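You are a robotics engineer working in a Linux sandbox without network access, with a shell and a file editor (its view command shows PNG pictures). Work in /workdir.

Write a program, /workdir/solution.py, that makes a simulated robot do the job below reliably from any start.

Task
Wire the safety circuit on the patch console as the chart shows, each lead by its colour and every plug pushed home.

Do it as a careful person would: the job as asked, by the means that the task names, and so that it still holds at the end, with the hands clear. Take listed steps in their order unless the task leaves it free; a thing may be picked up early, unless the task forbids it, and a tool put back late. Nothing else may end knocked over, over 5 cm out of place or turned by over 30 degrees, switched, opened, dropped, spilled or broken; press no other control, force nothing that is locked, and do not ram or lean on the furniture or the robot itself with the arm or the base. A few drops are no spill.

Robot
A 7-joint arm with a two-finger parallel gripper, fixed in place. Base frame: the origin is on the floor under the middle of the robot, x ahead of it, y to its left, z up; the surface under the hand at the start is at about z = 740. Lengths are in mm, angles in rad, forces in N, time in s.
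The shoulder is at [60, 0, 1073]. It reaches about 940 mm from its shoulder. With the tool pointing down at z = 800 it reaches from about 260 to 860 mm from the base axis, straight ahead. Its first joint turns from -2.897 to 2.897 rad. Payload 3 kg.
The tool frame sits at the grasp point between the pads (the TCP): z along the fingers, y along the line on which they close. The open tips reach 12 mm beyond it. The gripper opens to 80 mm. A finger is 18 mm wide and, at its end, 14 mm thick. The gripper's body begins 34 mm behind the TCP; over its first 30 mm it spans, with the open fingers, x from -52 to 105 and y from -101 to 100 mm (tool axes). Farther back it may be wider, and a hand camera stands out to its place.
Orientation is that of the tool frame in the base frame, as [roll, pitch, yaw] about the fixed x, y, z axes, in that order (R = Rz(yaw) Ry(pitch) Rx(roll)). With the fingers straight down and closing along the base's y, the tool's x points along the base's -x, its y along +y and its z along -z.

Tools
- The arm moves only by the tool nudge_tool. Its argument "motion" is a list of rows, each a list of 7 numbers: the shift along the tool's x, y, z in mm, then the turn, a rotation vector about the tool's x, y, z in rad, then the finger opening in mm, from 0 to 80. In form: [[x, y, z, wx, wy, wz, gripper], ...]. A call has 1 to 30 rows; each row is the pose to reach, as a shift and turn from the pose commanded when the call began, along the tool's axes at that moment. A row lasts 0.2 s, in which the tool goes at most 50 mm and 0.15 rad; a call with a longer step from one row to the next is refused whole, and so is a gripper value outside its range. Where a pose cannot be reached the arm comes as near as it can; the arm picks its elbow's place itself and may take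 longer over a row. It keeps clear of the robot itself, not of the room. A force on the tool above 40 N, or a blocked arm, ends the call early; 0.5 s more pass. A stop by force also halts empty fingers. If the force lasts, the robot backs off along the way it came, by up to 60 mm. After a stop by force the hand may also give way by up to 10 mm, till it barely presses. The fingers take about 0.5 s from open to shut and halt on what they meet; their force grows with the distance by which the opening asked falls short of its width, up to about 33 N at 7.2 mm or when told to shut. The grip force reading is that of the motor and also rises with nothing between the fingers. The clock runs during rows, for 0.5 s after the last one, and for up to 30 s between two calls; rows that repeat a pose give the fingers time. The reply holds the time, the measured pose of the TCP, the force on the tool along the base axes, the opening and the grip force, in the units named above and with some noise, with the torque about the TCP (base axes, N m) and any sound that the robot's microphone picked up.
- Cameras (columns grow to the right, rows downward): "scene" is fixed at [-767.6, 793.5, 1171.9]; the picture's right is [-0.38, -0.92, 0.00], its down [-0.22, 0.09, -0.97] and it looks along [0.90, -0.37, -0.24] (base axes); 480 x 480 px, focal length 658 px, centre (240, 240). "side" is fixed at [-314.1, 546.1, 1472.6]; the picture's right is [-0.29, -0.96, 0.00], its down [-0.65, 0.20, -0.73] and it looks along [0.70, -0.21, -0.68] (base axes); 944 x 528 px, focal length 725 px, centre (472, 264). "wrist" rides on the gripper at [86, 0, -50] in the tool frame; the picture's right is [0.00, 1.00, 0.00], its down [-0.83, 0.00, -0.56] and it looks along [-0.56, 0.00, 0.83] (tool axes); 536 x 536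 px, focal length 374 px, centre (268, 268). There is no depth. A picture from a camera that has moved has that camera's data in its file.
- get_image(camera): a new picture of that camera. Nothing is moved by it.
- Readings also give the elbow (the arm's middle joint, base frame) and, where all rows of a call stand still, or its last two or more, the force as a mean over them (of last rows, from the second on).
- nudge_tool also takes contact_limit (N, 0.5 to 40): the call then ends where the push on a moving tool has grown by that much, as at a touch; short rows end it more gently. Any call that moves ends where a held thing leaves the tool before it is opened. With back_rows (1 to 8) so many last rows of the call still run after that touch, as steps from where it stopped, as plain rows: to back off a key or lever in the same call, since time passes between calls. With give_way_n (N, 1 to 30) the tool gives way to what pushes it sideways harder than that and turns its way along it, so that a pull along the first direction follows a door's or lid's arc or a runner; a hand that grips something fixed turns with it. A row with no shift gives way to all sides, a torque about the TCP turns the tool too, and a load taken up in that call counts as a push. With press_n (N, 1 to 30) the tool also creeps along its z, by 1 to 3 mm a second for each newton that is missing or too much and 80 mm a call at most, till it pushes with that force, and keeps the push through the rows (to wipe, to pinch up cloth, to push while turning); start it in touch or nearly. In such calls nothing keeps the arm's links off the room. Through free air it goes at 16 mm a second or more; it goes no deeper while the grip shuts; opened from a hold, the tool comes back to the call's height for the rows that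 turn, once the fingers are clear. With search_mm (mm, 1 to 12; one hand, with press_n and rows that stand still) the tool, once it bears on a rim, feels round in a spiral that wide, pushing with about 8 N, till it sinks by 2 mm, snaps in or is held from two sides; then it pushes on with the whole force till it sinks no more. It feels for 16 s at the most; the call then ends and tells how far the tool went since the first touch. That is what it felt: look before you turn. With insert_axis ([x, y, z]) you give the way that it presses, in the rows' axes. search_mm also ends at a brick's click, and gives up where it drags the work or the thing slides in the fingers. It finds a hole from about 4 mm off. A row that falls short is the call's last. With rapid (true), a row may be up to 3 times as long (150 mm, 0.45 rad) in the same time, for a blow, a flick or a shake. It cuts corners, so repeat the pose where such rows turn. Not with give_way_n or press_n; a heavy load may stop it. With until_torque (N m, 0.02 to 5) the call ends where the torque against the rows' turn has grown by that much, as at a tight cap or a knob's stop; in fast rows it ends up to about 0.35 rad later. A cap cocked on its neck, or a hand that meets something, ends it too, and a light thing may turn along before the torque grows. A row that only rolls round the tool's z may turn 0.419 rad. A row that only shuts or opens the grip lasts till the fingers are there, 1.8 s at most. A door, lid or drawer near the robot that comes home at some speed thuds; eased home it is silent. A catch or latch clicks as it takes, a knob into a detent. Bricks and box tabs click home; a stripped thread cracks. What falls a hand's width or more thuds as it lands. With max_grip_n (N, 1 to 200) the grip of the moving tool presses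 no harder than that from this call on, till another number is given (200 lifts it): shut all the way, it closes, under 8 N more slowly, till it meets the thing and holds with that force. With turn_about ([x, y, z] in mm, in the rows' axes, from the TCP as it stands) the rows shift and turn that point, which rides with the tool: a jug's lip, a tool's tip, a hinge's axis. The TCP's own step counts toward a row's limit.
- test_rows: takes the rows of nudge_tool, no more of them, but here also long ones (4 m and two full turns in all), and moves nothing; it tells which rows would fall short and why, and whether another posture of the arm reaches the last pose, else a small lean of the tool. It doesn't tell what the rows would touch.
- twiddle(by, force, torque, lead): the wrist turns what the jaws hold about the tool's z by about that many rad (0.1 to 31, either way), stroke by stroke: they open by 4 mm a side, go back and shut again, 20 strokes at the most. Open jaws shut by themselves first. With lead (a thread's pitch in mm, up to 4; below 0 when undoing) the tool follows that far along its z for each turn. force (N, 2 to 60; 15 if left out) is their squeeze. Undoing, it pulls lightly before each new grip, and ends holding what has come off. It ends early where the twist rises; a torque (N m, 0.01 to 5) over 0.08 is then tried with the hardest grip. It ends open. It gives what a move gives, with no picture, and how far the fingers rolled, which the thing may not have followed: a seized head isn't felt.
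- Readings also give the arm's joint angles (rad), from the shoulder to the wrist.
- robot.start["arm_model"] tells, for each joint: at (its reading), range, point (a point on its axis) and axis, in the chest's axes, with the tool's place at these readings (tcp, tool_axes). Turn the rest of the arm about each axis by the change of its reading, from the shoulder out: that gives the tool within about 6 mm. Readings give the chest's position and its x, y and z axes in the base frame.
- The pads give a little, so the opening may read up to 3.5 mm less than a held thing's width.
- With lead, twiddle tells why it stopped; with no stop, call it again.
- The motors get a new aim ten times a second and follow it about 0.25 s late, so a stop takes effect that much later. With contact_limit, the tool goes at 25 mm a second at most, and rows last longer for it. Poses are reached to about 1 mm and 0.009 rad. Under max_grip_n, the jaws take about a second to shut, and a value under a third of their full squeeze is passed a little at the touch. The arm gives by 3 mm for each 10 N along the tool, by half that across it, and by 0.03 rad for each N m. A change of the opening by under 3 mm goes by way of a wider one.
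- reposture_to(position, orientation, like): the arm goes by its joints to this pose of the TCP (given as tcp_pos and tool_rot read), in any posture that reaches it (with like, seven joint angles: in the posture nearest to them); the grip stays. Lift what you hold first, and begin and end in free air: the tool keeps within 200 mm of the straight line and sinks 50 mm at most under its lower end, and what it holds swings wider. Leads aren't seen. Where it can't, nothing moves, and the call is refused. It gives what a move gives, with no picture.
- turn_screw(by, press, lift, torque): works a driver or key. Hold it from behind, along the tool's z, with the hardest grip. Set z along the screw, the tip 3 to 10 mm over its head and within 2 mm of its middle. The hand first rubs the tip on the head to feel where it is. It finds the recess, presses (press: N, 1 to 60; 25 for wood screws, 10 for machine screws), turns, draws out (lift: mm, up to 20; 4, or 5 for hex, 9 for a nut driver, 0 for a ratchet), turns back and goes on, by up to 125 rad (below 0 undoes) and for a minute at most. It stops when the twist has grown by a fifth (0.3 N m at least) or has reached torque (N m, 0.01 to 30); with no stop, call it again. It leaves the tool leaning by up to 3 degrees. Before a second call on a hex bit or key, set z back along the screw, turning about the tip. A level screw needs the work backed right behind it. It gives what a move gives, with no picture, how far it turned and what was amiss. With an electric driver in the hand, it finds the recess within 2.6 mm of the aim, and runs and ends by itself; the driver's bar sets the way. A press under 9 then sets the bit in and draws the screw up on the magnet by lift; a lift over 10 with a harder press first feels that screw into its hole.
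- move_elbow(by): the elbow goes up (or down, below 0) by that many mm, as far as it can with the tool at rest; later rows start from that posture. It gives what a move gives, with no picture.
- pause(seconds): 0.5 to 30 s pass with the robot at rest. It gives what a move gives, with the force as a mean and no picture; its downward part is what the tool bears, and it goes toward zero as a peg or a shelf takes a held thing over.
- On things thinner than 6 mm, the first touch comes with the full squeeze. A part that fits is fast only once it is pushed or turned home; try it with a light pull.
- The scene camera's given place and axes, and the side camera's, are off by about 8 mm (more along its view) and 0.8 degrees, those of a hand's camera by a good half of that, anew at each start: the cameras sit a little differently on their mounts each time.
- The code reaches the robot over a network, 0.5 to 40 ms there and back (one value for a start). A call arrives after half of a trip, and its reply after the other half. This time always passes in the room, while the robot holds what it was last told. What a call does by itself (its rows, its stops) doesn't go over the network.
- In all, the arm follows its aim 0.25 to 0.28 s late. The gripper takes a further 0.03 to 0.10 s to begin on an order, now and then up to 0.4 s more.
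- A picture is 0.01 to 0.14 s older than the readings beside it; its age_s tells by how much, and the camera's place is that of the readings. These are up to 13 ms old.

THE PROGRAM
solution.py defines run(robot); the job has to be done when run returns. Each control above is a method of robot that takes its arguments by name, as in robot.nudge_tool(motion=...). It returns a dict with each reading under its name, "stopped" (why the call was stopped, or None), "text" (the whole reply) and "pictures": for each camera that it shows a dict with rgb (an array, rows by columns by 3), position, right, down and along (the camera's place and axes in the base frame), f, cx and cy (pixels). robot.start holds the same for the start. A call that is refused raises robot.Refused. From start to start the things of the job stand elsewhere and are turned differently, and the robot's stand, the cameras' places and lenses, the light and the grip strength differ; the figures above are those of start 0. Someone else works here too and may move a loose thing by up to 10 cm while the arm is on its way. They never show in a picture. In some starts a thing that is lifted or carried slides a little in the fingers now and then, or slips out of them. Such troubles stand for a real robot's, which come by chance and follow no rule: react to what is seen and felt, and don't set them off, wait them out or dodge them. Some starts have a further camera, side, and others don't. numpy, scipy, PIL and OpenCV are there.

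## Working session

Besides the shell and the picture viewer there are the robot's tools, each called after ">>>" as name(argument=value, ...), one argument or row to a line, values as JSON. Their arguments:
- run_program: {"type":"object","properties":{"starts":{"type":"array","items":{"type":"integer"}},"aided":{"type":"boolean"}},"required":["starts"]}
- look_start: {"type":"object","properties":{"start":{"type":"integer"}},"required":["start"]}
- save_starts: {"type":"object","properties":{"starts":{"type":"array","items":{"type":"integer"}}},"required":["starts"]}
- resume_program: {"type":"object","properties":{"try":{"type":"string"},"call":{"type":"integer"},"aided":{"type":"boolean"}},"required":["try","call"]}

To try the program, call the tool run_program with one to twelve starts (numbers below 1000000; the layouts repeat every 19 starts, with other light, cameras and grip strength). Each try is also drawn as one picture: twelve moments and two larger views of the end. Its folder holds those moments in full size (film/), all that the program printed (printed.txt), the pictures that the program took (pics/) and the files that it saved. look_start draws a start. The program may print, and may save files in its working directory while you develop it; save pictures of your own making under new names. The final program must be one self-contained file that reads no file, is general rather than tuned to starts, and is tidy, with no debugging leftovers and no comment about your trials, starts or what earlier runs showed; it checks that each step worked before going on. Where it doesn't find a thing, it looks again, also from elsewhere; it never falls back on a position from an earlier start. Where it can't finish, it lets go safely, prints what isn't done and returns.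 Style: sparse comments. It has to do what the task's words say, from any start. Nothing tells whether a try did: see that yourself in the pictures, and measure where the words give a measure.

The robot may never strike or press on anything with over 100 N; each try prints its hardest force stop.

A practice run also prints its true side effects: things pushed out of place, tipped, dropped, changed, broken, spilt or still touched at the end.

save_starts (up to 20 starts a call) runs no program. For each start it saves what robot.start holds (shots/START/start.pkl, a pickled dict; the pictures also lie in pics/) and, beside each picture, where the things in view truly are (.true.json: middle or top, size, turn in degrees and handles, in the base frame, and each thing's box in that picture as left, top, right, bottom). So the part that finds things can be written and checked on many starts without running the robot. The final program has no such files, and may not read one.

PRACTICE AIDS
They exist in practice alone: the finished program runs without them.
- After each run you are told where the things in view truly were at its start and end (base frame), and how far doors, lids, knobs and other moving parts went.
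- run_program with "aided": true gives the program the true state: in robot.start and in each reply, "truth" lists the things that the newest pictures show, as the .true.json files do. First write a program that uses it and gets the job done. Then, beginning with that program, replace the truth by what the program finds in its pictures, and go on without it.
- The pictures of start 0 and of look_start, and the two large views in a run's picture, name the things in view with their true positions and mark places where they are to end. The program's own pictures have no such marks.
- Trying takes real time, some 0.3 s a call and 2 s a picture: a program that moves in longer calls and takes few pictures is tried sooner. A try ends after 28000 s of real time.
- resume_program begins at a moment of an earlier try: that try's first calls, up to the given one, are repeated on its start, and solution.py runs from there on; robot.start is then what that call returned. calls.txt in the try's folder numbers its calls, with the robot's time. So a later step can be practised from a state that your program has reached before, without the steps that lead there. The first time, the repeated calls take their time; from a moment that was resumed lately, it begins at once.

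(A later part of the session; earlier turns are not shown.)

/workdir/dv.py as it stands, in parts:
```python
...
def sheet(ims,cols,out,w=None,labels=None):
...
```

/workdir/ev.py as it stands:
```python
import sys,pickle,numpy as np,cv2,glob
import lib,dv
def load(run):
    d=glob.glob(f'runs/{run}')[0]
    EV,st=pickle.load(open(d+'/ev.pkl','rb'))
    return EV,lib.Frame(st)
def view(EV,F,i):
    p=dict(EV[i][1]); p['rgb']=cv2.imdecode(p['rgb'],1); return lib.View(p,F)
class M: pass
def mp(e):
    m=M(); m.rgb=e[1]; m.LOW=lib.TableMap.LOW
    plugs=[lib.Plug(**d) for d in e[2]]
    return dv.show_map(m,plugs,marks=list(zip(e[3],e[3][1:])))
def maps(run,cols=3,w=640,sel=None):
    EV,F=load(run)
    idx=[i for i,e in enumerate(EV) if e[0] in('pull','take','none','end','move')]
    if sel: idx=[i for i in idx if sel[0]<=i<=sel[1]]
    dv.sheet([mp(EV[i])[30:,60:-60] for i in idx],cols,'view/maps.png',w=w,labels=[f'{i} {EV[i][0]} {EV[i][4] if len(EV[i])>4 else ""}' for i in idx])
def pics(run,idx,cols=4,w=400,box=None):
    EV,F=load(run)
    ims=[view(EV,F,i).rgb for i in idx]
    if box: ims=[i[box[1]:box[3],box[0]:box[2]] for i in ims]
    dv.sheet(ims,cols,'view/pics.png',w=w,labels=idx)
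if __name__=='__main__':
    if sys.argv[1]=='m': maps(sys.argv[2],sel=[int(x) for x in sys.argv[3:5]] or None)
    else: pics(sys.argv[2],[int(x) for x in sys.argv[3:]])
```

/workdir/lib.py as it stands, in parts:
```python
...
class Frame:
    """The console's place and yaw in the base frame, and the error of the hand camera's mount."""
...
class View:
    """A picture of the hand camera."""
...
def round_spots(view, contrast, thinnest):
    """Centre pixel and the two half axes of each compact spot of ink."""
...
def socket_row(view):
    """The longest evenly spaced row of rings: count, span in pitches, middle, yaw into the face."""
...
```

>>> run_program(
  starts=[38,60,49,69,71,37,34,23,28,35,40,44],
)

```text
start 38: the program ran to its end; ended at 1294 s after 572 calls; force stops 0; side effects: none; picture: runs/019_start38/film.png
truly, at the start (base frame, mm): red lead middle [548.0, 226.0, 743.0]; red plug middle [423.0, 293.0, 746.0], turned 150.0 degrees; red plug middle [444.0, 330.0, 746.0], turned 150.0 degrees; yellow lead middle [81.0, 339.0, 742.0]; yellow plug middle [198.0, 251.0, 746.0], turned -134.0 degrees; yellow plug middle [219.0, 288.0, 746.0], turned -145.0 degrees; green lead middle [456.0, 168.0, 743.0]; green plug middle [310.0, 170.0, 746.0], turned 166.0 degrees; green plug middle [316.0, 211.0, 746.0], turned 160.0 degrees; black lead middle [232.0, 490.0, 743.0]; black plug middle [338.0, 390.0, 746.0], turned 139.0 degrees; black plug middle [363.0, 424.0, 746.0], turned 132.0 degrees; blue lead middle [145.0, 469.0, 743.0]; blue plug middle [234.0, 353.0, 746.0], turned 123.0 degrees; blue plug middle [263.0, 384.0, 746.0], turned 125.0 degrees
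truly, at the end (base frame, mm): red lead middle [289.0, 330.0, 754.0]; red plug middle [314.0, 491.0, 782.0], turned 124.0 degrees; red plug middle [450.0, 355.0, 782.0], turned 90.0 degrees; yellow lead middle [296.0, 368.0, 775.0]; yellow plug middle [484.0, 321.0, 782.0], turned 119.0 degrees; yellow plug middle [246.0, 559.0, 782.0], turned -37.0 degrees; green lead middle [234.0, 396.0, 757.0]; green plug middle [280.0, 525.0, 782.0], turned -151.0 degrees; green plug middle [382.0, 423.0, 782.0], turned -52.0 degrees; black lead middle [379.0, 244.0, 757.0]; black plug middle [416.0, 389.0, 782.0], turned -49.0 degrees; black plug middle [518.0, 287.0, 782.0], turned -136.0 degrees; blue lead middle [363.0, 297.0, 768.0]; blue plug middle [552.0, 254.0, 782.0], turned 137.0 degrees; blue plug middle [348.0, 457.0, 782.0], turned -22.0 degrees; wiring chart middle [575.0, 618.0, 908.0], turned -50.0 degrees
green lead: the cable has slipped out; trying again
18 steps

start 60: the program ran to its end; ended at 1105 s after 528 calls; force stops 0; side effects: none; picture: runs/019_start60/film.png
truly, at the start (base frame, mm): red lead middle [507.0, -89.0, 743.0]; red plug middle [458.0, 37.0, 746.0], turned 130.0 degrees; red plug middle [494.0, 59.0, 746.0], turned 117.0 degrees; yellow lead middle [314.0, 359.0, 743.0]; yellow plug middle [337.0, 214.0, 746.0], turned 121.0 degrees; yellow plug middle [377.0, 227.0, 746.0], turned 129.0 degrees; green lead middle [346.0, -179.0, 743.0]; green plug middle [356.0, -33.0, 746.0], turned 73.0 degrees; green plug middle [397.0, -42.0, 746.0], turned 66.0 degrees; black lead middle [532.0, 352.0, 743.0]; black plug middle [517.0, 214.0, 746.0], turned 67.0 degrees; black plug middle [558.0, 205.0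, 746.0], turned 78.0 degrees; blue lead middle [408.0, 228.0, 743.0]; blue plug middle [355.0, 90.0, 746.0], turned 75.0 degrees; blue plug middle [397.0, 86.0, 746.0], turned 86.0 degrees
truly, at the end (base frame, mm): red lead middle [456.0, 126.0, 757.0]; red plug middle [569.0, 33.0, 782.0], turned -1.0 degrees; red plug middle [569.0, 225.0, 782.0], turned -57.0 degrees; yellow lead middle [473.0, 150.0, 770.0]; yellow plug middle [569.0, -15.0, 782.0], turned 113.0 degrees; yellow plug middle [569.0, 321.0, 782.0], turned 88.0 degrees; green lead middle [434.0, 185.0, 758.0]; green plug middle [569.0, 273.0, 782.0], turned -90.0 degrees; green plug middle [569.0, 129.0, 782.0], turned -91.0 degrees; black lead middle [442.0, 14.0, 756.0]; black plug middle [569.0, -63.0, 782.0], turned -52.0 degrees; black plug middle [569.0, 81.0, 782.0], turned -62.0 degrees; blue lead middle [480.0, 25.0, 767.0]; blue plug middle [569.0, 177.0, 782.0], turned 129.0 degrees; blue plug middle [569.0, -111.0, 782.0], turned 73.0 degrees; wiring chart middle [809.0, 90.0, 908.0], turned -92.0 degrees
red lead: the plug has slipped out; trying again
red lead: the plug didn't snap home; trying again
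16 steps

start 49: the program ran to its end; ended at 1442 s after 666 calls; force stops 0; side effects: none; picture: runs/019_start49/film.png
truly, at the start (base frame, mm): red lead middle [499.0, -178.0, 743.0]; red plug middle [479.0, -34.0, 746.0], turned 92.0 degrees; red plug middle [521.0, -34.0, 746.0], turned 92.0 degrees; yellow lead middle [505.0, 192.0, 743.0]; yellow plug middle [444.0, 59.0, 746.0], turned 82.0 degrees; yellow plug middle [484.0, 47.0, 746.0], turned 84.0 degrees; green lead middle [293.0, -81.0, 742.0]; green plug middle [317.0, 63.0, 746.0], turned -17.0 degrees; green plug middle [357.0, 50.0, 746.0], turned 2.0 degrees; black lead middle [536.0, 329.0, 743.0]; black plug middle [513.0, 192.0, 746.0], turned 46.0 degrees; black plug middle [554.0, 181.0, 746.0], turned 79.0 degrees; blue lead middle [353.0, 288.0, 743.0]; blue plug middle [420.0, 158.0, 746.0], turned 112.0 degrees; blue plug middle [454.0, 182.0, 746.0], turned 115.0 degrees; wiring chart middle [813.0, 201.0, 908.0], turned -76.0 degrees
truly, at the end (base frame, mm): red lead middle [451.0, 131.0, 757.0]; red plug middle [569.0, 225.0, 782.0], turned -90.0 degrees; red plug middle [569.0, 33.0, 782.0], turned -105.0 degrees; yellow lead middle [463.0, 154.0, 766.0]; yellow plug middle [569.0, -15.0, 782.0], turned -90.0 degrees; yellow plug middle [570.0, 321.0, 782.0], turned 93.0 degrees; green lead middle [431.0, 186.0, 768.0]; green plug middle [569.0, 273.0, 782.0], turned -90.0 degrees; green plug middle [570.0, 129.0, 782.0], turned -101.0 degrees; black lead middle [440.0, 5.0, 759.0]; black plug middle [570.0, 81.0, 782.0], turned 26.0 degrees; black plug middle [569.0, -63.0, 782.0], turned 137.0 degrees; blue lead middle [475.0, 34.0, 762.0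]; blue plug middle [569.0, -111.0, 782.0], turned -90.0 degrees; blue plug middle [570.0, 177.0, 782.0], turned 87.0 degrees; wiring chart middle [813.0, 201.0, 908.0], turned -76.0 degrees
yellow lead: the plug didn't snap home; trying again
yellow lead: the cable is too near the console; trying again
22 steps

start 69: the program ran to its end; ended at 1154 s after 522 calls; force stops 0; side effects: none; picture: runs/019_start69/film.png
truly, at the start (base frame, mm): red lead middle [435.0, 221.0, 745.0]; red plug middle [312.0, 301.0, 746.0], turned -81.0 degrees; red plug middle [341.0, 331.0, 746.0], turned -123.0 degrees; yellow lead middle [3.0, 410.0, 741.0]; yellow plug middle [131.0, 339.0, 746.0], turned -107.0 degrees; yellow plug middle [145.0, 378.0, 746.0], turned -124.0 degrees; green lead middle [400.0, 207.0, 743.0]; green plug middle [257.0, 212.0, 746.0], turned -134.0 degrees; green plug middle [259.0, 253.0, 746.0], turned -147.0 degrees; black lead middle [196.0, 559.0, 743.0]; black plug middle [291.0, 459.0, 746.0], turned 117.0 degrees; black plug middle [325.0, 484.0, 746.0], turned 128.0 degrees; blue lead middle [126.0, 447.0, 743.0]; blue plug middle [234.0, 350.0, 746.0], turned 133.0 degrees; blue plug middle [258.0, 385.0, 746.0], turned 135.0 degrees
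truly, at the end (base frame, mm): red lead middle [294.0, 340.0, 763.0]; red plug middle [314.0, 491.0, 782.0], turned -45.0 degrees; red plug middle [450.0, 355.0, 782.0], turned 142.0 degrees; yellow lead middle [286.0, 366.0, 757.0]; yellow plug middle [484.0, 321.0, 782.0], turned -45.0 degrees; yellow plug middle [246.0, 559.0, 782.0], turned 155.0 degrees; green lead middle [245.0, 372.0, 774.0]; green plug middle [280.0, 525.0, 782.0], turned 57.0 degrees; green plug middle [382.0, 423.0, 782.0], turned -32.0 degrees; black lead middle [379.0, 244.0, 756.0]; black plug middle [416.0, 389.0, 782.0], turned -61.0 degrees; black plug middle [518.0, 288.0, 782.0], turned -81.0 degrees; blue lead middle [362.0, 276.0, 759.0]; blue plug middle [552.0, 254.0, 782.0], turned -95.0 degrees; blue plug middle [348.0, 457.0, 782.0], turned 151.0 degrees; wiring chart middle [651.0, 549.0, 908.0], turned -49.0 degrees
16 steps

start 71: the program ran to its end; ended at 1152 s after 512 calls; force stops 0; side effects: none; picture: runs/019_start71/film.png
truly, at the start (base frame, mm): red lead middle [470.0, 212.0, 743.0]; red plug middle [373.0, 318.0, 746.0], turned 121.0 degrees; red plug middle [407.0, 342.0, 746.0], turned 130.0 degrees; yellow lead middle [133.0, 400.0, 743.0]; yellow plug middle [208.0, 274.0, 746.0], turned 139.0 degrees; yellow plug middle [241.0, 301.0, 746.0], turned 135.0 degrees; green lead middle [542.0, 99.0, 743.0]; green plug middle [417.0, 174.0, 746.0], turned 136.0 degrees; green plug middle [443.0, 206.0, 746.0], turned 130.0 degrees; black lead middle [240.0, 503.0, 743.0]; black plug middle [326.0, 384.0, 746.0], turned 128.0 degrees; black plug middle [356.0, 413.0, 746.0], turned 121.0 degrees; blue lead middle [155.0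, 464.0, 743.0]; blue plug middle [246.0, 349.0, 746.0], turned 127.0 degrees; blue plug middle [275.0, 380.0, 746.0], turned 126.0 degrees
truly, at the end (base frame, mm): red lead middle [309.0, 343.0, 762.0]; red plug middle [314.0, 491.0, 782.0], turned -59.0 degrees; red plug middle [450.0, 355.0, 782.0], turned -89.0 degrees; yellow lead middle [298.0, 358.0, 767.0]; yellow plug middle [484.0, 322.0, 782.0], turned 24.0 degrees; yellow plug middle [246.0, 559.0, 782.0], turned 135.0 degrees; green lead middle [240.0, 386.0, 756.0]; green plug middle [382.0, 423.0, 782.0], turned 39.0 degrees; green plug middle [280.0, 525.0, 782.0], turned 104.0 degrees; black lead middle [369.0, 241.0, 757.0]; black plug middle [416.0, 389.0, 782.0], turned 120.0 degrees; black plug middle [518.0, 288.0, 782.0], turned 128.0 degrees; blue lead middle [377.0, 292.0, 771.0]; blue plug middle [552.0, 254.0, 782.0], turned 105.0 degrees; blue plug middle [348.0, 457.0, 782.0], turned -93.0 degrees; wiring chart middle [663.0, 527.0, 908.0], turned -39.0 degrees
16 steps

start 37: the program ran to its end; ended at 1393 s after 638 calls; force stops 0; side effects: none; picture: runs/019_start37/film.png
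truly, at the start (base frame, mm): red lead middle [506.0, -105.0, 743.0]; red plug middle [477.0, 28.0, 746.0], turned 120.0 degrees; red plug middle [516.0, 43.0, 746.0], turned 108.0 degrees; yellow lead middle [398.0, 266.0, 743.0]; yellow plug middle [328.0, 138.0, 746.0], turned 77.0 degrees; yellow plug middle [368.0, 123.0, 746.0], turned 81.0 degrees; green lead middle [316.0, -107.0, 742.0]; green plug middle [358.0, 32.0, 746.0], turned 29.0 degrees; green plug middle [396.0, 15.0, 746.0], turned 30.0 degrees; black lead middle [513.0, 378.0, 743.0]; black plug middle [520.0, 234.0, 746.0], turned -76.0 degrees; black plug middle [559.0, 236.0, 746.0], turned 91.0 degrees; blue lead middle [465.0, 299.0, 745.0]; blue plug middle [422.0, 152.0, 746.0], turned 74.0 degrees; blue plug middle [463.0, 162.0, 746.0], turned 52.0 degrees
truly, at the end (base frame, mm): red lead middle [451.0, 120.0, 756.0]; red plug middle [569.0, 225.0, 782.0], turned -86.0 degrees; red plug middle [569.0, 33.0, 782.0], turned 128.0 degrees; yellow lead middle [480.0, 140.0, 768.0]; yellow plug middle [569.0, 321.0, 782.0], turned -92.0 degrees; yellow plug middle [569.0, -15.0, 782.0], turned -101.0 degrees; green lead middle [446.0, 207.0, 760.0]; green plug middle [569.0, 129.0, 782.0], turned 121.0 degrees; green plug middle [569.0, 273.0, 782.0], turned 88.0 degrees; black lead middle [477.0, 34.0, 778.0]; black plug middle [569.0, 81.0, 782.0], turned -116.0 degrees; black plug middle [569.0, -63.0, 782.0], turned 81.0 degrees; blue lead middle [508.0, 24.0, 764.0]; blue plug middle [569.0, -111.0, 782.0], turned -91.0 degrees; blue plug middle [569.0, 177.0, 782.0], turned -21.0 degrees; wiring chart middle [787.0, 30.0, 908.0], turned -92.0 degrees
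black lead: the plug didn't snap home; trying again
20 steps

start 34: the program ran to its end; ended at 1343 s after 609 calls; force stops 0; side effects: none; picture: runs/019_start34/film.png
truly, at the start (base frame, mm): red lead middle [524.0, 228.0, 743.0]; red plug middle [441.0, 349.0, 746.0], turned 118.0 degrees; red plug middle [479.0, 367.0, 746.0], turned 119.0 degrees; yellow lead middle [-2.0, 484.0, 742.0]; yellow plug middle [120.0, 402.0, 746.0], turned -108.0 degrees; yellow plug middle [137.0, 440.0, 746.0], turned -26.0 degrees; green lead middle [333.0, 224.0, 743.0]; green plug middle [266.0, 354.0, 746.0], turned 104.0 degrees; green plug middle [305.0, 368.0, 746.0], turned 98.0 degrees; black lead middle [292.0, 552.0, 743.0]; black plug middle [355.0, 430.0, 746.0], turned 99.0 degrees; black plug middle [394.0, 444.0, 746.0], turned 112.0 degrees; blue lead middle [82.0, 483.0, 743.0]; blue plug middle [222.0, 440.0, 746.0], turned -122.0 degrees; blue plug middle [228.0, 482.0, 746.0], turned -129.0 degrees
truly, at the end (base frame, mm): red lead middle [262.0, 446.0, 758.0]; red plug middle [279.0, 597.0, 782.0], turned -45.0 degrees; red plug middle [415.0, 461.0, 782.0], turned -110.0 degrees; yellow lead middle [257.0, 465.0, 762.0]; yellow plug middle [211.0, 665.0, 782.0], turned -115.0 degrees; yellow plug middle [448.0, 428.0, 782.0], turned -39.0 degrees; green lead middle [202.0, 494.0, 756.0]; green plug middle [347.0, 529.0, 782.0], turned -32.0 degrees; green plug middle [245.0, 631.0, 782.0], turned 135.0 degrees; black lead middle [354.0, 347.0, 755.0]; black plug middle [482.0, 394.0, 782.0], turned -47.0 degrees; black plug middle [381.0, 495.0, 782.0], turned -14.0 degrees; blue lead middle [338.0, 390.0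, 769.0]; blue plug middle [516.0, 360.0, 782.0], turned -29.0 degrees; blue plug middle [313.0, 563.0, 782.0], turned 121.0 degrees; wiring chart middle [475.0, 767.0, 908.0], turned -46.0 degrees
black lead: the plug isn't square in the fingers; trying again
black lead: the plug didn't snap home; trying again
black lead: the plug isn't square in the fingers; trying again
20 steps

start 23: the program ran to its end; ended at 1136 s after 510 calls; force stops 0; side effects: none; picture: runs/019_start23/film.png
truly, at the start (base frame, mm): red lead middle [425.0, 258.0, 743.0]; red plug middle [375.0, 395.0, 746.0], turned 104.0 degrees; red plug middle [417.0, 404.0, 746.0], turned 105.0 degrees; yellow lead middle [153.0, 591.0, 743.0]; yellow plug middle [166.0, 445.0, 746.0], turned -42.0 degrees; yellow plug middle [208.0, 455.0, 746.0], turned 134.0 degrees; green lead middle [375.0, 180.0, 741.0]; green plug middle [318.0, 314.0, 746.0], turned 14.0 degrees; green plug middle [359.0, 325.0, 746.0], turned 27.0 degrees; black lead middle [253.0, 644.0, 743.0]; black plug middle [326.0, 517.0, 746.0], turned 122.0 degrees; black plug middle [359.0, 543.0, 746.0], turned 115.0 degrees; blue lead middle [103.0, 613.0, 744.0]; blue plug middle [219.0, 528.0, 746.0], turned 131.0 degrees; blue plug middle [238.0, 554.0, 746.0], turned -35.0 degrees; wiring chart middle [637.0, 671.0, 908.0], turned -45.0 degrees
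truly, at the end (base frame, mm): red lead middle [294.0, 465.0, 756.0]; red plug middle [314.0, 632.0, 782.0], turned 15.0 degrees; red plug middle [450.0, 497.0, 782.0], turned -8.0 degrees; yellow lead middle [297.0, 517.0, 768.0]; yellow plug middle [484.0, 463.0, 782.0], turned 128.0 degrees; yellow plug middle [246.0, 700.0, 782.0], turned 117.0 degrees; green lead middle [255.0, 520.0, 759.0]; green plug middle [280.0, 666.0, 782.0], turned 159.0 degrees; green plug middle [382.0, 565.0, 782.0], turned 162.0 degrees; black lead middle [368.0, 394.0, 768.0]; black plug middle [416.0, 530.0, 782.0], turned -107.0 degrees; black plug middle [518.0, 429.0, 782.0], turned 141.0 degrees; blue lead middle [379.0, 422.0, 765.0]; blue plug middle [348.0, 598.0, 782.0], turned 133.0 degrees; blue plug middle [552.0, 395.0, 782.0], turned -124.0 degrees; wiring chart middle [637.0, 671.0, 908.0], turned -45.0 degrees
16 steps

start 28: the program ran to its end; ended at 17 s after 30 calls; force stops 0; side effects: none; picture: runs/019_start28/film.png
truly, at the start (base frame, mm): red lead middle [619.0, 204.0, 743.0]; red plug middle [552.0, 334.0, 746.0], turned 111.0 degrees; red plug middle [591.0, 347.0, 746.0], turned 112.0 degrees; yellow lead middle [236.0, 397.0, 749.0]; yellow plug middle [309.0, 267.0, 746.0], turned -158.0 degrees; yellow plug middle [335.0, 297.0, 746.0], turned 8.0 degrees; green lead middle [515.0, 68.0, 743.0]; green plug middle [431.0, 188.0, 746.0], turned 96.0 degrees; green plug middle [469.0, 207.0, 746.0], turned 94.0 degrees; black lead middle [329.0, 404.0, 745.0]; black plug middle [457.0, 342.0, 746.0], turned -105.0 degrees; black plug middle [477.0, 384.0, 746.0], turned -166.0 degrees; blue lead middle [298.0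, 402.0, 744.0]; blue plug middle [388.0, 291.0, 746.0], turned 56.0 degrees; blue plug middle [420.0, 316.0, 746.0], turned -36.0 degrees
truly, at the end (base frame, mm): red lead middle [619.0, 204.0, 743.0]; red plug middle [552.0, 334.0, 746.0], turned 111.0 degrees; red plug middle [591.0, 347.0, 746.0], turned 112.0 degrees; yellow lead middle [236.0, 397.0, 749.0]; yellow plug middle [309.0, 267.0, 746.0], turned -158.0 degrees; yellow plug middle [335.0, 297.0, 746.0], turned 8.0 degrees; green lead middle [515.0, 68.0, 743.0]; green plug middle [431.0, 188.0, 746.0], turned 96.0 degrees; green plug middle [469.0, 207.0, 746.0], turned 94.0 degrees; black lead middle [329.0, 404.0, 745.0]; black plug middle [457.0, 342.0, 746.0], turned -105.0 degrees; black plug middle [477.0, 384.0, 746.0], turned -166.0 degrees; blue lead middle [298.0, 402.0, 744.0]; blue plug middle [388.0, 291.0, 746.0], turned 56.0 degrees; blue plug middle [420.0, 316.0, 746.0], turned -36.0 degrees
Not finished: the console wasn't found. Not wired: not known.

start 35: the program ran to its end; ended at 1102 s after 522 calls; force stops 0; side effects: none; picture: runs/019_start35/film.png
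truly, at the start (base frame, mm): red lead middle [610.0, 248.0, 743.0]; red plug middle [524.0, 366.0, 746.0], turned 120.0 degrees; red plug middle [561.0, 386.0, 746.0], turned 121.0 degrees; yellow lead middle [343.0, 492.0, 744.0]; yellow plug middle [478.0, 445.0, 746.0], turned 167.0 degrees; yellow plug middle [491.0, 485.0, 746.0], turned -166.0 degrees; green lead middle [474.0, 235.0, 742.0]; green plug middle [383.0, 349.0, 746.0], turned 66.0 degrees; green plug middle [419.0, 370.0, 746.0], turned 70.0 degrees; black lead middle [364.0, 698.0, 743.0]; black plug middle [435.0, 570.0, 746.0], turned 121.0 degrees; black plug middle [469.0, 596.0, 746.0], turned 114.0 degrees; blue lead middle [241.0, 512.0, 743.0]; blue plug middle [382.0, 471.0, 746.0], turned 171.0 degrees; blue plug middle [387.0, 513.0, 746.0], turned 170.0 degrees
truly, at the end (base frame, mm): red lead middle [440.0, 477.0, 760.0]; red plug middle [591.0, 497.0, 782.0], turned -35.0 degrees; red plug middle [456.0, 633.0, 782.0], turned -31.0 degrees; yellow lead middle [435.0, 507.0, 754.0]; yellow plug middle [625.0, 463.0, 782.0], turned -58.0 degrees; yellow plug middle [388.0, 700.0, 782.0], turned -91.0 degrees; green lead middle [386.0, 507.0, 769.0]; green plug middle [422.0, 666.0, 782.0], turned -45.0 degrees; green plug middle [523.0, 565.0, 782.0], turned -44.0 degrees; black lead middle [507.0, 393.0, 780.0]; black plug middle [557.0, 531.0, 782.0], turned 131.0 degrees; black plug middle [659.0, 429.0, 782.0], turned 117.0 degrees; blue lead middle [530.0, 435.0, 764.0]; blue plug middle [490.0, 599.0, 782.0], turned 101.0 degrees; blue plug middle [693.0, 395.0, 782.0], turned 162.0 degrees; wiring chart middle [803.0, 632.0, 908.0], turned -60.0 degrees
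black lead: the plug has moved; trying again
black lead: the cable is too near the console; trying again
18 steps

start 40: the program ran to its end; ended at 1303 s after 554 calls; force stops 0; side effects: none; picture: runs/019_start40/film.png
truly, at the start (base frame, mm): red lead middle [578.0, 337.0, 743.0]; red plug middle [456.0, 418.0, 746.0], turned 140.0 degrees; red plug middle [484.0, 449.0, 746.0], turned 141.0 degrees; yellow lead middle [94.0, 592.0, 743.0]; yellow plug middle [180.0, 474.0, 746.0], turned 143.0 degrees; yellow plug middle [210.0, 503.0, 746.0], turned 145.0 degrees; green lead middle [455.0, 145.0, 736.0]; green plug middle [407.0, 282.0, 746.0], turned -11.0 degrees; green plug middle [448.0, 290.0, 746.0], turned 8.0 degrees; black lead middle [302.0, 602.0, 743.0]; black plug middle [433.0, 541.0, 746.0], turned -122.0 degrees; black plug middle [446.0, 570.0, 746.0], turned -112.0 degrees; blue lead middle [277.0, 578.0, 745.0]; blue plug middle [285.0, 433.0, 746.0], turned -135.0 degrees; blue plug middle [351.0, 445.0, 746.0], turned -164.0 degrees
truly, at the end (base frame, mm): red lead middle [367.0, 482.0, 760.0]; red plug middle [385.0, 632.0, 782.0], turned -77.0 degrees; red plug middle [521.0, 497.0, 782.0], turned 152.0 degrees; yellow lead middle [366.0, 512.0, 772.0]; yellow plug middle [317.0, 700.0, 782.0], turned 111.0 degrees; yellow plug middle [554.0, 463.0, 782.0], turned 141.0 degrees; green lead middle [319.0, 529.0, 759.0]; green plug middle [351.0, 666.0, 782.0], turned 116.0 degrees; green plug middle [453.0, 565.0, 782.0], turned 155.0 degrees; black lead middle [447.0, 390.0, 764.0]; black plug middle [589.0, 429.0, 782.0], turned 91.0 degrees; black plug middle [487.0, 531.0, 782.0],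 turned 180.0 degrees; blue lead middle [442.0, 418.0, 766.0]; blue plug middle [419.0, 598.0, 782.0], turned 130.0 degrees; blue plug middle [622.0, 395.0, 782.0], turned -91.0 degrees; wiring chart middle [664.0, 684.0, 908.0], turned -51.0 degrees
18 steps

start 44: the program ran to its end; ended at 1300 s after 577 calls; force stops 0; side effects: none; picture: runs/019_start44/film.png
truly, at the start (base frame, mm): red lead middle [636.0, 255.0, 743.0]; red plug middle [513.0, 334.0, 746.0], turned 141.0 degrees; red plug middle [541.0, 366.0, 746.0], turned 142.0 degrees; yellow lead middle [157.0, 528.0, 743.0]; yellow plug middle [214.0, 393.0, 746.0], turned 130.0 degrees; yellow plug middle [250.0, 415.0, 746.0], turned 132.0 degrees; green lead middle [466.0, 185.0, 743.0]; green plug middle [352.0, 277.0, 746.0], turned 128.0 degrees; green plug middle [383.0, 305.0, 746.0], turned 121.0 degrees; black lead middle [324.0, 522.0, 743.0]; black plug middle [408.0, 399.0, 746.0], turned 125.0 degrees; black plug middle [434.0, 432.0, 746.0], turned 138.0 degrees; blue lead middle [293.0, 577.0, 744.0]; blue plug middle [303.0, 435.0, 746.0], turned 103.0 degrees; blue plug middle [345.0, 441.0, 746.0], turned 88.0 degrees
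truly, at the end (base frame, mm): red lead middle [318.0, 442.0, 757.0]; red plug middle [350.0, 597.0, 782.0], turned 119.0 degrees; red plug middle [485.0, 461.0, 782.0], turned 135.0 degrees; yellow lead middle [349.0, 477.0, 770.0]; yellow plug middle [519.0, 427.0, 782.0], turned -169.0 degrees; yellow plug middle [282.0, 665.0, 782.0], turned -42.0 degrees; green lead middle [278.0, 486.0, 763.0]; green plug middle [418.0, 529.0, 782.0], turned -28.0 degrees; green plug middle [316.0, 631.0, 782.0], turned -55.0 degrees; black lead middle [406.0, 359.0, 761.0]; black plug middle [451.0, 495.0, 782.0], turned -45.0 degrees; black plug middle [553.0, 393.0, 782.0], turned -48.0 degrees; blue lead middle [436.0, 421.0, 768.0]; blue plug middle [587.0, 360.0, 782.0], turned -99.0 degrees; blue plug middle [384.0, 563.0, 782.0], turned -66.0 degrees; wiring chart middle [666.0, 666.0, 908.0], turned -44.0 degrees
blue lead: the plug is covered; trying again
19 steps
```

```bash
cd /workdir; cat src/20_console.py; cut -c1-200 runs/019_start28/log.txt | head -40; python - <<'EOF'
import ev
EV,F=ev.load('019_start28')
ev.pics('019_start28',[i for i,e in enumerate(EV) if e[0]=='pic'][:12],cols=4,w=400)
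EOF
```

```text
def round_spots(view, contrast, thinnest):
    """Centre pixel and the two half axes of each compact spot of ink."""
    grey = view.rgb.min(2)
    paper = cv2.morphologyEx(grey, cv2.MORPH_CLOSE, disc(14))
    ink = cv2.morphologyEx((grey < contrast * paper).astype(np.uint8), cv2.MORPH_OPEN, disc(thinnest))
    for outline in cv2.findContours(ink, cv2.RETR_EXTERNAL, cv2.CHAIN_APPROX_NONE)[0]:
        m = cv2.moments(outline)
        if m["m00"] >= max(6, 0.82 * cv2.contourArea(cv2.convexHull(outline))):
            spread = np.linalg.eigvalsh([[m["mu20"], m["mu11"]], [m["mu11"], m["mu02"]]]) / m["m00"]
            yield np.array([m["m10"], m["m01"]]) / m["m00"], 2 * np.sqrt(np.maximum(spread, 0)) + 0.5


def socket_row(view):
    """The longest evenly spaced row of rings: count, span in pitches, middle, yaw into the face."""
    camera, spots = view.pose()[0], []
    for pixel, half_axes in round_spots(view, 0.62, 1):
        ray = view.rays(pixel)
        depth = (RING_Z - camera[2]) / min(ray[2], -1e-3)
        short, long = half_axes * depth / view.f
        if 0.7 * RING < long < 1.5 * RING and short > 0.35 * RING:
            spots.append(camera + ray * depth)
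    best = (0, 0, None, None)
    for a, b in itertools.combinations(spots, 2):
        steps = round(norm(b - a) / PITCH)
        if not 3 <= steps < len(RINGS) or abs(norm(b - a) / steps / PITCH - 1) > 0.035:
            continue
        marks = np.linspace(a, b, steps + 1)
        count = int((norm(marks[:, None] - spots, axis=2).min(1) < 4).sum())
        if count > best[0]:
            facing = np.cross(UP, b - a)
            best = (count, steps, (a + b) / 2, azimuth(facing * np.sign(facing @ (a - camera))))
    return best


def peak(scores):
    """Column and row of the highest score to a fraction of a pixel, or None on the border."""
    y, x = np.unravel_index(scores.argmax(), scores.shape)
    if not (0 < y < scores.shape[0] - 1 and 0 < x < scores.shape[1] - 1):
        return None
    offsets = [(a - c) / (2 * (a - 2 * b + c) - 1e-9) for a, b, c in (scores[y, x - 1:x + 2], scores[y - 1:y + 2, x])]
    return np.array([x, y]) + offsets


def find_ring(view, ring, reach, step=0.25):
    """The pixel of a socket's ring, looked for within reach of its expected place."""
    g = np.arange(-9 - reach, 9 + reach + step / 2, step)
    patch = ring + g[None, :, None] * LEFT + g[:, None, None] * UP
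    if not view.shows(patch[::len(g) - 1, ::len(g) - 1]).all():
        return None
    g = np.arange(-9, 9 + step / 2, step)
    r = np.hypot(g[None], g[:, None])
    template = np.clip((r - RING) * 1.5 + 0.5, 0, 1) + 0.35 * np.exp(-((r - 2.7) / 0.7) ** 2)
    grey = view.sample(patch).min(2).astype(np.float32)
    scores = cv2.matchTemplate(grey, template.astype(np.float32), cv2.TM_CCOEFF_NORMED)
    at = peak(scores)
    if at is None or scores.max() < 0.82:
        return None
    return view.project(ring + np.array([0, *(at * step - reach)]))


def calibrate(frame, views):
    """Fit the frame to the rings in the views; True if enough of them were seen and agree."""
    def misses(state):
        trial = Frame(state)
        rows = [(state[2:3] - TABLE_Z) / 0.5, state[4:7] / 4.0, state[7:] / 0.01]
        for view, rings, pixels in sightings:
            miss = view.project(rings, trial) - pixels
            rows += [miss.mean(0) / 0.35, (miss - miss.mean(0)).ravel() / 0.2]
        return np.concatenate(rows)

    for reach in (18, 10, 4, 2):
        sightings = []
        for view in views:
            found = [(ring, find_ring(view, ring, reach)) for ring in RINGS]
            found = [(ring, pixel) for ring, pixel in found if pixel is not None]
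            if found:
                sightings.append((view, *map(np.array, zip(*found))))
        fit = least_squares(misses, frame.state, loss="soft_l1", x_scale="jac")
        frame.set(fit.x)
    seen = {tuple(ring) for _, rings, _ in sightings for ring in rings}
    return len(sightings) >= 4 and len(seen) == len(RINGS) and np.median(abs(fit.fun)) < 1


# The leads' hues, in a picture that has been divided by the table's colour.
HUES = {"red": (0.46, -0.25, -0.21), "yellow": (0.32, 0.20, -0.52),
        "green": (-0.37, 0.34, 0.03), "blue": (-0.49, -0.20, 0.69)}


def colour_scores(ratio, ground, fringe=2):
    """For each colour, about 1 where the picture has it and 0 on a ground of the given brightness."""
    level = ratio.mean(-1)
    chroma = (ratio - level[..., None]) / (level[..., None] + 0.1)
    scores = {}
    for colour, hue in HUES.items():
        along = chroma @ hue / norm(hue)
        across = np.sqrt(np.maximum((chroma ** 2).sum(-1) - along ** 2, 0))
        scores[colour] = np.clip((along - 0.6 * across) / norm(hue), 0, 1)
    # Black plastic is bluer than a shadow on the table, and blur makes a thin cable paler than it is.
    darkness = 1 - ratio[..., :2].mean(-1) / ground
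    darkness += 0.5 * np.maximum(0, darkness - cv2.GaussianBlur(darkness, (0, 0), 2.5))
    cool = np.clip(chroma[..., 2] - chroma[..., 0], -0.2, 0.2)
    coloured = cv2.dilate(np.clip(3 * np.max(list(scores.values()), 0) - 1.2, 0, 1), disc(fringe))
    scores["black"] = np.clip(0.56 + 2 * (darkness + 2 * cool - 0.66), 0, 1) * (1 - coloured)
    return scores


def read_chart(view):
    """The colours of the chart's ten terminal dots from left to right, or None."""
    count = len(SOCKETS)
    spots = np.array([pixel for pixel, (short, long) in round_spots(view, 0.72, 2)
                      if long < 12 and long < 1.9 * short]).reshape(-1, 2)
    smooth = cv2.blur(view.rgb, (3, 3)).astype(float)
    scores = colour_scores(smooth / np.maximum(cv2.dilate(smooth, disc(9)), 1), 1.0)
    even = np.linspace(0, 1, count)
    for a, b in itertools.permutations(spots, 2):
        if view.rays(a)[1] - view.rays(b)[1] < 0.25 or abs(a[1] - b[1]) > 0.5 * abs(a[0] - b[0]):
            continue
        for skew in np.linspace(-0.4, 0.4, 17):
            marks = a + np.outer(even * (1 + skew) / (1 + skew * even), b - a)
            gaps = norm(marks[:, None] - spots, axis=2)
            if gaps.min(1).max() < 0.008 * norm(b - a) + 1:
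                dots = spots[gaps.argmin(1)].round().astype(int)
                colours = [max(COLOURS, key=lambda c: scores[c][v, u]) for u, v in dots]
                if sorted(colours) == sorted(2 * COLOURS):
                    return colours
    return None


  . go t=2.6 [169.6 363.4 389.9] y=65 t=8.1 e=[-0.1  1.2 -0.1] 0.2 F=[-0.5 -0.7 -0.1] w=80.1 q=[ 1.38 -0.65 -0.08  2.56 -0.08  1.09  0.21] 
  pic 0
  . go t=4.6 [-67.4 393.8 389.5] y=100 t=7.8 e=[ 1.4 -0.2 -0.5] 0.3 F=[ 0.6  0.3 -0.8] w=80.1 q=[ 1.74 -0.54  0.14  2.48  0.07  1.06  0.08] 
  pic 1
  . go t=7.5 [345.5 196.9 389.8] y=30 t=7.9 e=[-1.3 -2.5 -0.2] 0.3 F=[ 0.  -0.2 -0.3] w=80.1 q=[ 0.99 -0.81 -0.31  2.63 -0.28  1.17  0.33] 
  pic 2
  . go t=12.0 [-136.6  263.5  389. ] y=110 t=8.0 e=[145.8 -19.8  -1. ] 24.6 F=[-0.5  0.2  0.6] w=80.1 q=[ 2.69 -0.9  -0.37  2.66 -0.38  1.24  0.62] ["out of reach, approached as far as the arm can: ro
reposture refused
reposture refused
reposture refused
  . go t=12.7 [-136.7  263.5  389. ] y=110 t=8.0 e=[145.7 -19.8  -1. ] 24.6 F=[0.1 0.2 1.3] w=80.1 q=[ 2.69 -0.89 -0.37  2.66 -0.38  1.24  0.62] ["out of reach, approached as far as the arm can: row 1
  pic 3
  . go t=13.5 [-109.8  249.3  389.6] y=105 t=8.3 e=[-508.2  284.9   -0.4] 109.9 F=[ 0.5 -0.3  0. ] w=80.1 q=[ 2.57 -0.98 -0.29  2.72 -0.33  1.27  0.65] ["out of reach, approached as far as the arm can
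reposture refused
reposture refused
reposture refused
  . go t=14.3 [-109.3  249.2  389.3] y=104 t=8.2 e=[-507.7  284.8   -0.7] 109.4 F=[ 0.4 -0.2  0.4] w=80.1 q=[ 2.57 -0.98 -0.29  2.72 -0.33  1.28  0.65] ["out of reach, approached as far as the arm can
  pic 4
  . go t=15.1 [-109.3  249.2  389.3] y=104 t=8.2 e=[284.5 179.1  -0.7] 65.6 F=[ 0.3 -0.5 -0.4] w=80.1 q=[ 2.57 -0.98 -0.29  2.72 -0.33  1.28  0.65] ["out of reach, approached as far as the arm can: ro
reposture refused
reposture refused
reposture refused
  . go t=15.8 [-109.3  249.2  389.3] y=104 t=8.2 e=[284.5 179.1  -0.7] 65.6 F=[0.1 0.9 0.6] w=80.1 q=[ 2.57 -0.98 -0.29  2.72 -0.33  1.28  0.65] ["out of reach, approached as far as the arm can: row 1
  pic 5
  . go t=16.6 [-109.3  249.2  389.3] y=104 t=8.2 e=[-415.3  506.8   -0.7] 144.4 F=[-0.1 -0.4 -0.8] w=80.1 q=[ 2.57 -0.98 -0.29  2.72 -0.33  1.28  0.65] ["out of reach, approached as far as the arm can
reposture refused
reposture refused
reposture refused
  . go t=17.4 [-109.3  249.2  389.3] y=104 t=8.2 e=[-415.3  506.8   -0.7] 144.4 F=[-0.8  0.4  0. ] w=80.1 q=[ 2.57 -0.98 -0.29  2.72 -0.33  1.28  0.65] ["out of reach, approached as far as the arm can
  pic 6
```

View /workdir/view/pics.png

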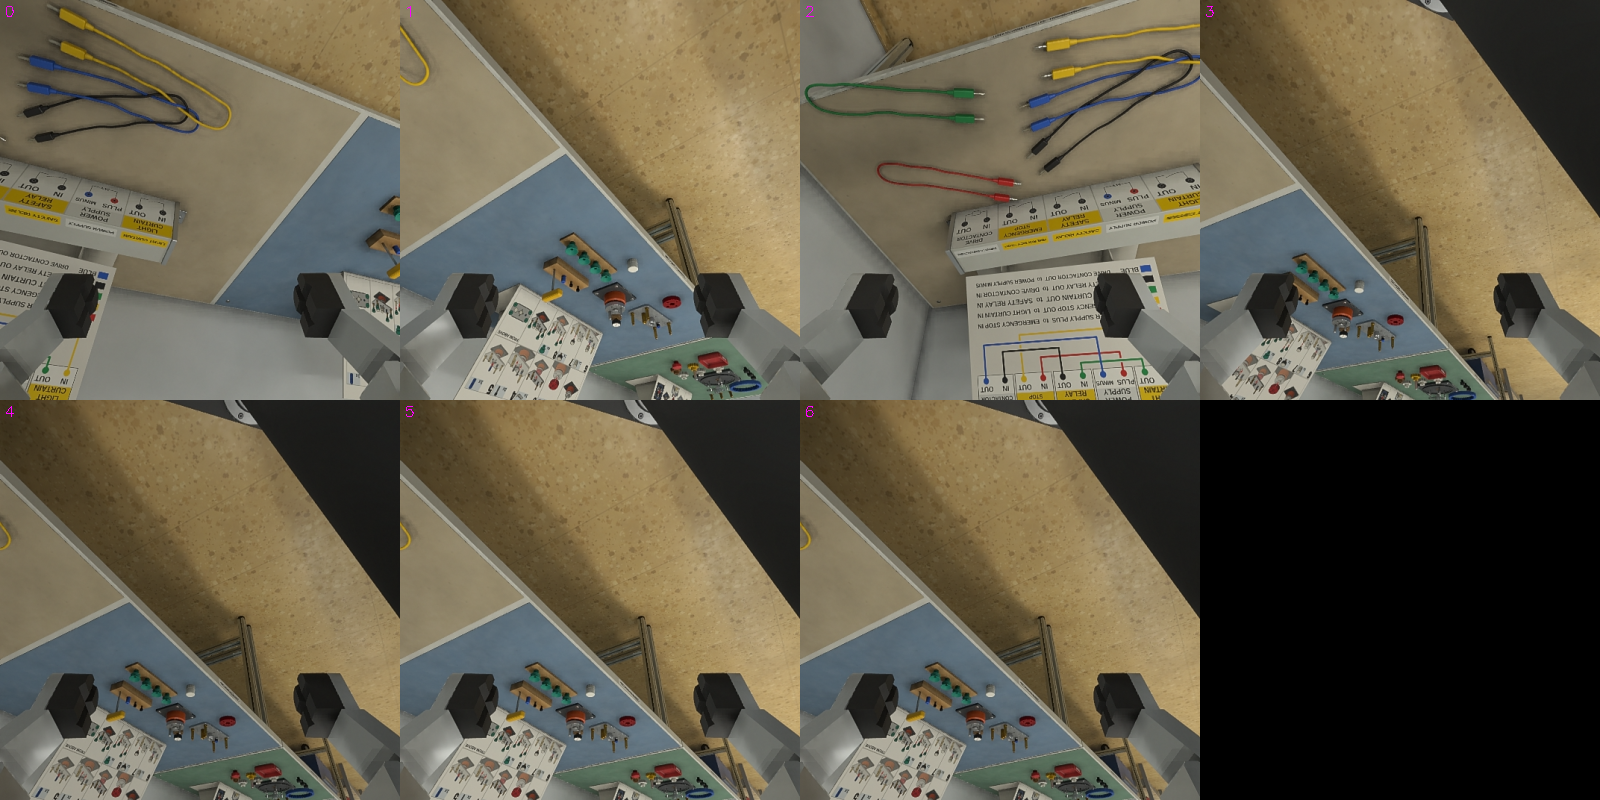

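```bash
cd /workdir && grep -a -m2 'out of reach' runs/019_start28/log.txt | cut -c150-420; grep -a -i -m3 'refus' runs/019_start28/calls.txt | cut -c1-400; head -12 runs/019_start28/calls.txt | cut -c1-250; ls shots | tr '\n' ' '; cat dv.py | head -40
```

```text
"out of reach, approached as far as the arm can: row 12 (row 12: the arm would meet the robot's body; short by 21.0 mm and 0.07 rad)"]
t of reach, approached as far as the arm can: row 1 (row 1: the arm would meet the robot's body; short by 37.0 mm and 0.105 rad)"]
1 2.6 s nudge_tool
2 2.6 s get_image
3 4.6 s nudge_tool
4 4.6 s get_image
5 7.5 s nudge_tool
6 7.6 s get_image
7 12.0 s nudge_tool
8 12.7 s nudge_tool
9 12.7 s get_image
10 13.5 s nudge_tool
11 14.3 s nudge_tool
12 14.3 s get_image
0 1 10 11 12 13 14 15 16 17 18 2 3 4 5 6 7 8 9 import numpy as np, pickle, json, cv2
def load(s): return pickle.load(open(f'shots/{s}/start.pkl','rb'))
def ray(p,u,v): 
    d=np.array(p['along'])+np.array(p['right'])*(u-p['cx'])/p['f']+np.array(p['down'])*(v-p['cy'])/p['f']; return d/np.linalg.norm(d)
def onz(p,u,v,z):
    d=ray(p,u,v); o=np.array(p['position']); return o+d*(z-o[2])/d[2]
def crop(src,box,k,out):
    im=cv2.imread(src) if isinstance(src,str) else src[:,:,::-1]
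    x0,y0,x1,y1=box
    cv2.imwrite(out,cv2.resize(im[y0:y1,x0:x1],None,fx=k,fy=k,interpolation=cv2.INTER_CUBIC))
def sheet(ims,cols,out,w=None,labels=None):
    ims=[np.ascontiguousarray(i) for i in ims]
    if w: ims=[cv2.resize(i,(w,int(i.shape[0]*w/i.shape[1])),interpolation=cv2.INTER_AREA if w<i.shape[1] else cv2.INTER_CUBIC) for i in ims]
    H=max(i.shape[0] for i in ims); W=max(i.shape[1] for i in ims); rows=(len(ims)+cols-1)//cols
    S=np.zeros((H*rows,W*cols,3),np.uint8)
    for k,i in enumerate(ims):
        i=i.copy(); cv2.putText(i,str(labels[k] if labels else k),(4,16),0,0.5,(255,0,255),1)
        S[(k//cols)*H:(k//cols)*H+i.shape[0],(k%cols)*W:(k%cols)*W+i.shape[1]]=i
    cv2.imwrite(out,S[:,:,::-1])
import glob
def survey(s):
    import lib
    d=glob.glob(f'runs/00[67]_start{s}')[0]
    LOG,st,m=pickle.load(open(d+'/log.pkl','rb'))
    F=lib.Frame(np.concatenate([st,m]))
    return F,[lib.View(p,F) for p,r in LOG[-8:]]
def show_map(M,plugs=(),cables=(),k=1.3,marks=()):
    import lib
    im=np.ascontiguousarray(np.clip(M.rgb*k,0,255).astype(np.uint8)[::-1,::-1])
    H,W=im.shape[:2]
    P=lambda p:(int(round(W-1-(p[1]-M.LOW[1]))),int(round(H-1-(p[0]-M.LOW[0]))))
    for c in cables:
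        for p in c[::2]: cv2.circle(im,P(p),1,(255,255,255),-1)
    for p in plugs:
        R=lib.turn(p.yaw*lib.UP); q=p.place+np.array([[15,6,0],[33,0,0],[15,-6,0],[-15,-6,0],[-15,6,0]])@R.T
        cv2.polylines(im,[np.array([P(x) for x in q])],True,(255,0,255),1)
        cv2.putText(im,f'{p.score:.2f}',P(p.place+[10,10,0]),0,0.4,(0,255,255),1)
    for a,b in marks: cv2.arrowedLine(im,P(a),P(b),(255,128,0),1,tipLength=0.1)
    return im
def truth(s):
```

>>> save_starts(
  starts=[28,47,66,85,104,123,142,161,180,199,200,201,202,203,204,205,206,207,208,209],
)

```text
shots/28: start.pkl, pics/000_scene.true.json, pics/000_wrist.true.json, pics/000_side.true.json
shots/47: start.pkl, pics/000_scene.true.json, pics/000_wrist.true.json, pics/000_side.true.json
shots/66: start.pkl, pics/000_scene.true.json, pics/000_wrist.true.json, pics/000_side.true.json
shots/85: start.pkl, pics/000_scene.true.json, pics/000_wrist.true.json, pics/000_side.true.json
shots/104: start.pkl, pics/000_scene.true.json, pics/000_wrist.true.json, pics/000_side.true.json
shots/123: start.pkl, pics/000_scene.true.json, pics/000_wrist.true.json, pics/000_side.true.json
shots/142: start.pkl, pics/000_scene.true.json, pics/000_wrist.true.json, pics/000_side.true.json
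shots/161: start.pkl, pics/000_scene.true.json, pics/000_wrist.true.json, pics/000_side.true.json
shots/180: start.pkl, pics/000_scene.true.json, pics/000_wrist.true.json, pics/000_side.true.json
shots/199: start.pkl, pics/000_scene.true.json, pics/000_wrist.true.json, pics/000_side.true.json
shots/200: start.pkl, pics/000_scene.true.json, pics/000_wrist.true.json, pics/000_side.true.json
shots/201: start.pkl, pics/000_scene.true.json, pics/000_wrist.true.json, pics/000_side.true.json
shots/202: start.pkl, pics/000_scene.true.json, pics/000_wrist.true.json, pics/000_side.true.json
shots/203: start.pkl, pics/000_scene.true.json, pics/000_wrist.true.json, pics/000_side.true.json
shots/204: start.pkl, pics/000_scene.true.json, pics/000_wrist.true.json, pics/000_side.true.json
shots/205: start.pkl, pics/000_scene.true.json, pics/000_wrist.true.json, pics/000_side.true.json
shots/206: start.pkl, pics/000_scene.true.json, pics/000_wrist.true.json, pics/000_side.true.json
shots/207: start.pkl, pics/000_scene.true.json, pics/000_wrist.true.json, pics/000_side.true.json
shots/208: start.pkl, pics/000_scene.true.json, pics/000_wrist.true.json, pics/000_side.true.json
shots/209: start.pkl, pics/000_scene.true.json, pics/000_wrist.true.json, pics/000_side.true.json
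```

```bash
cd /workdir && cat > v28.py <<'EOF'
import os,ev,dv
from lib import *
np.set_printoptions(precision=1,suppress=True,linewidth=200)
ims=[];lab=[]
for s in sorted(map(int,os.listdir('shots'))):
    st=dv.load(s); v=View(st['pictures']['wrist'],Frame())
    r=socket_row(v); print(s,s%19,np.round(st['tcp_pos']),round(np.degrees(st['tool_rot'][2])),r[:2],end=' | ')
    if s in (9,28,47,66,85,104,123,142): ims.append(v.rgb); lab.append(f'{s} {r[:2]}')
EV,F=ev.load('019_start28')
for i in (0,2):
    v=ev.view(EV,F,i); im=v.rgb.copy()
    for p,h in round_spots(v,0.62,1): cv2.circle(im,tuple(p.round().astype(int)),9,(255,0,255),1)
    ims.append(im); lab.append(str(socket_row(v)[:2]))
dv.sheet(ims,4,'view/pics.png',w=480,labels=lab)
EOF
python v28.py
```

```text
0 0 [ 285.  456. 1041.] -180 (2, 6) | 1 1 [ 471.  288. 1104.] -180 (6, 5) | 2 2 [ 476.   93. 1044.] 180 (2, 8) | 3 3 [ 363.  334. 1083.] -180 (7, 6) | 4 4 [ 331.  451. 1106.] -180 (7, 6) | 5 5 [  -7.  500. 1079.] 180 (10, 9) | 6 6 [ 368.  316. 1041.] -180 (6, 5) | 7 7 [ 335.  448. 1097.] 180 (10, 9) | 8 8 [ 120.  370. 1114.] 180 (9, 9) | 9 9 [ 410.  352. 1056.] 180 (9, 8) | 10 10 [ 413.  243. 1073.] 180 (5, 4) | 11 11 [ 394.  114. 1096.] 180 (10, 9) | 12 12 [ 406.  265. 1053.] 180 (7, 6) | 13 13 [ -12.  413. 1102.] -180 (7, 6) | 14 14 [ 143.  446. 1049.] -180 (10, 9) | 15 15 [ 344.  301. 1109.] 180 (6, 5) | 16 16 [  63.  506. 1032.] 180 (9, 8) | 17 17 [ 440.  290. 1076.] -180 (5, 4) | 18 18 [ 326.  434. 1132.] -180 (6, 5) | 28 9 [ 228.  486. 1081.] -180 (3, 5) | 47 9 [ 140.  515. 1083.] 180 (10, 9) | 66 9 [ 469.   34. 1091.] 180 (2, 9) | 85 9 [ 442.   34. 1038.] 180 (2, 6) | 104 9 [ 125.  534. 1033.] -180 (10, 9) | 123 9 [ 314.  426. 1131.] 180 (10, 9) | 142 9 [ 210.  428. 1049.] 180 (10, 9) | 161 9 [ 227.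  390. 1087.] -180 (10, 9) | 180 9 [ 429.  338. 1043.] -180 (8, 7) | 199 9 [ 506.  166. 1025.] 180 (2, 8) | 200 10 [ 428.  161. 1094.] 180 (0, 0) | 201 11 [ 524.  -88. 1128.] -180 (2, 5) | 202 12 [ 201.  360. 1036.] 180 (10, 9) | 203 13 [ 477.   87. 1033.] -180 (2, 4) | 204 14 [ 295.  476. 1099.] -180 (3, 4) | 205 15 [ 316.  370. 1126.] 180 (8, 7) | 206 16 [ 503.  230. 1078.] 180 (4, 3) | 207 17 [ 164.  370. 1045.] 180 (2, 6) | 208 18 [ 476. -121. 1098.] -180 (7, 6) | 209 0 [ 441.   84. 1121.] -180 (4, 7) | 
```

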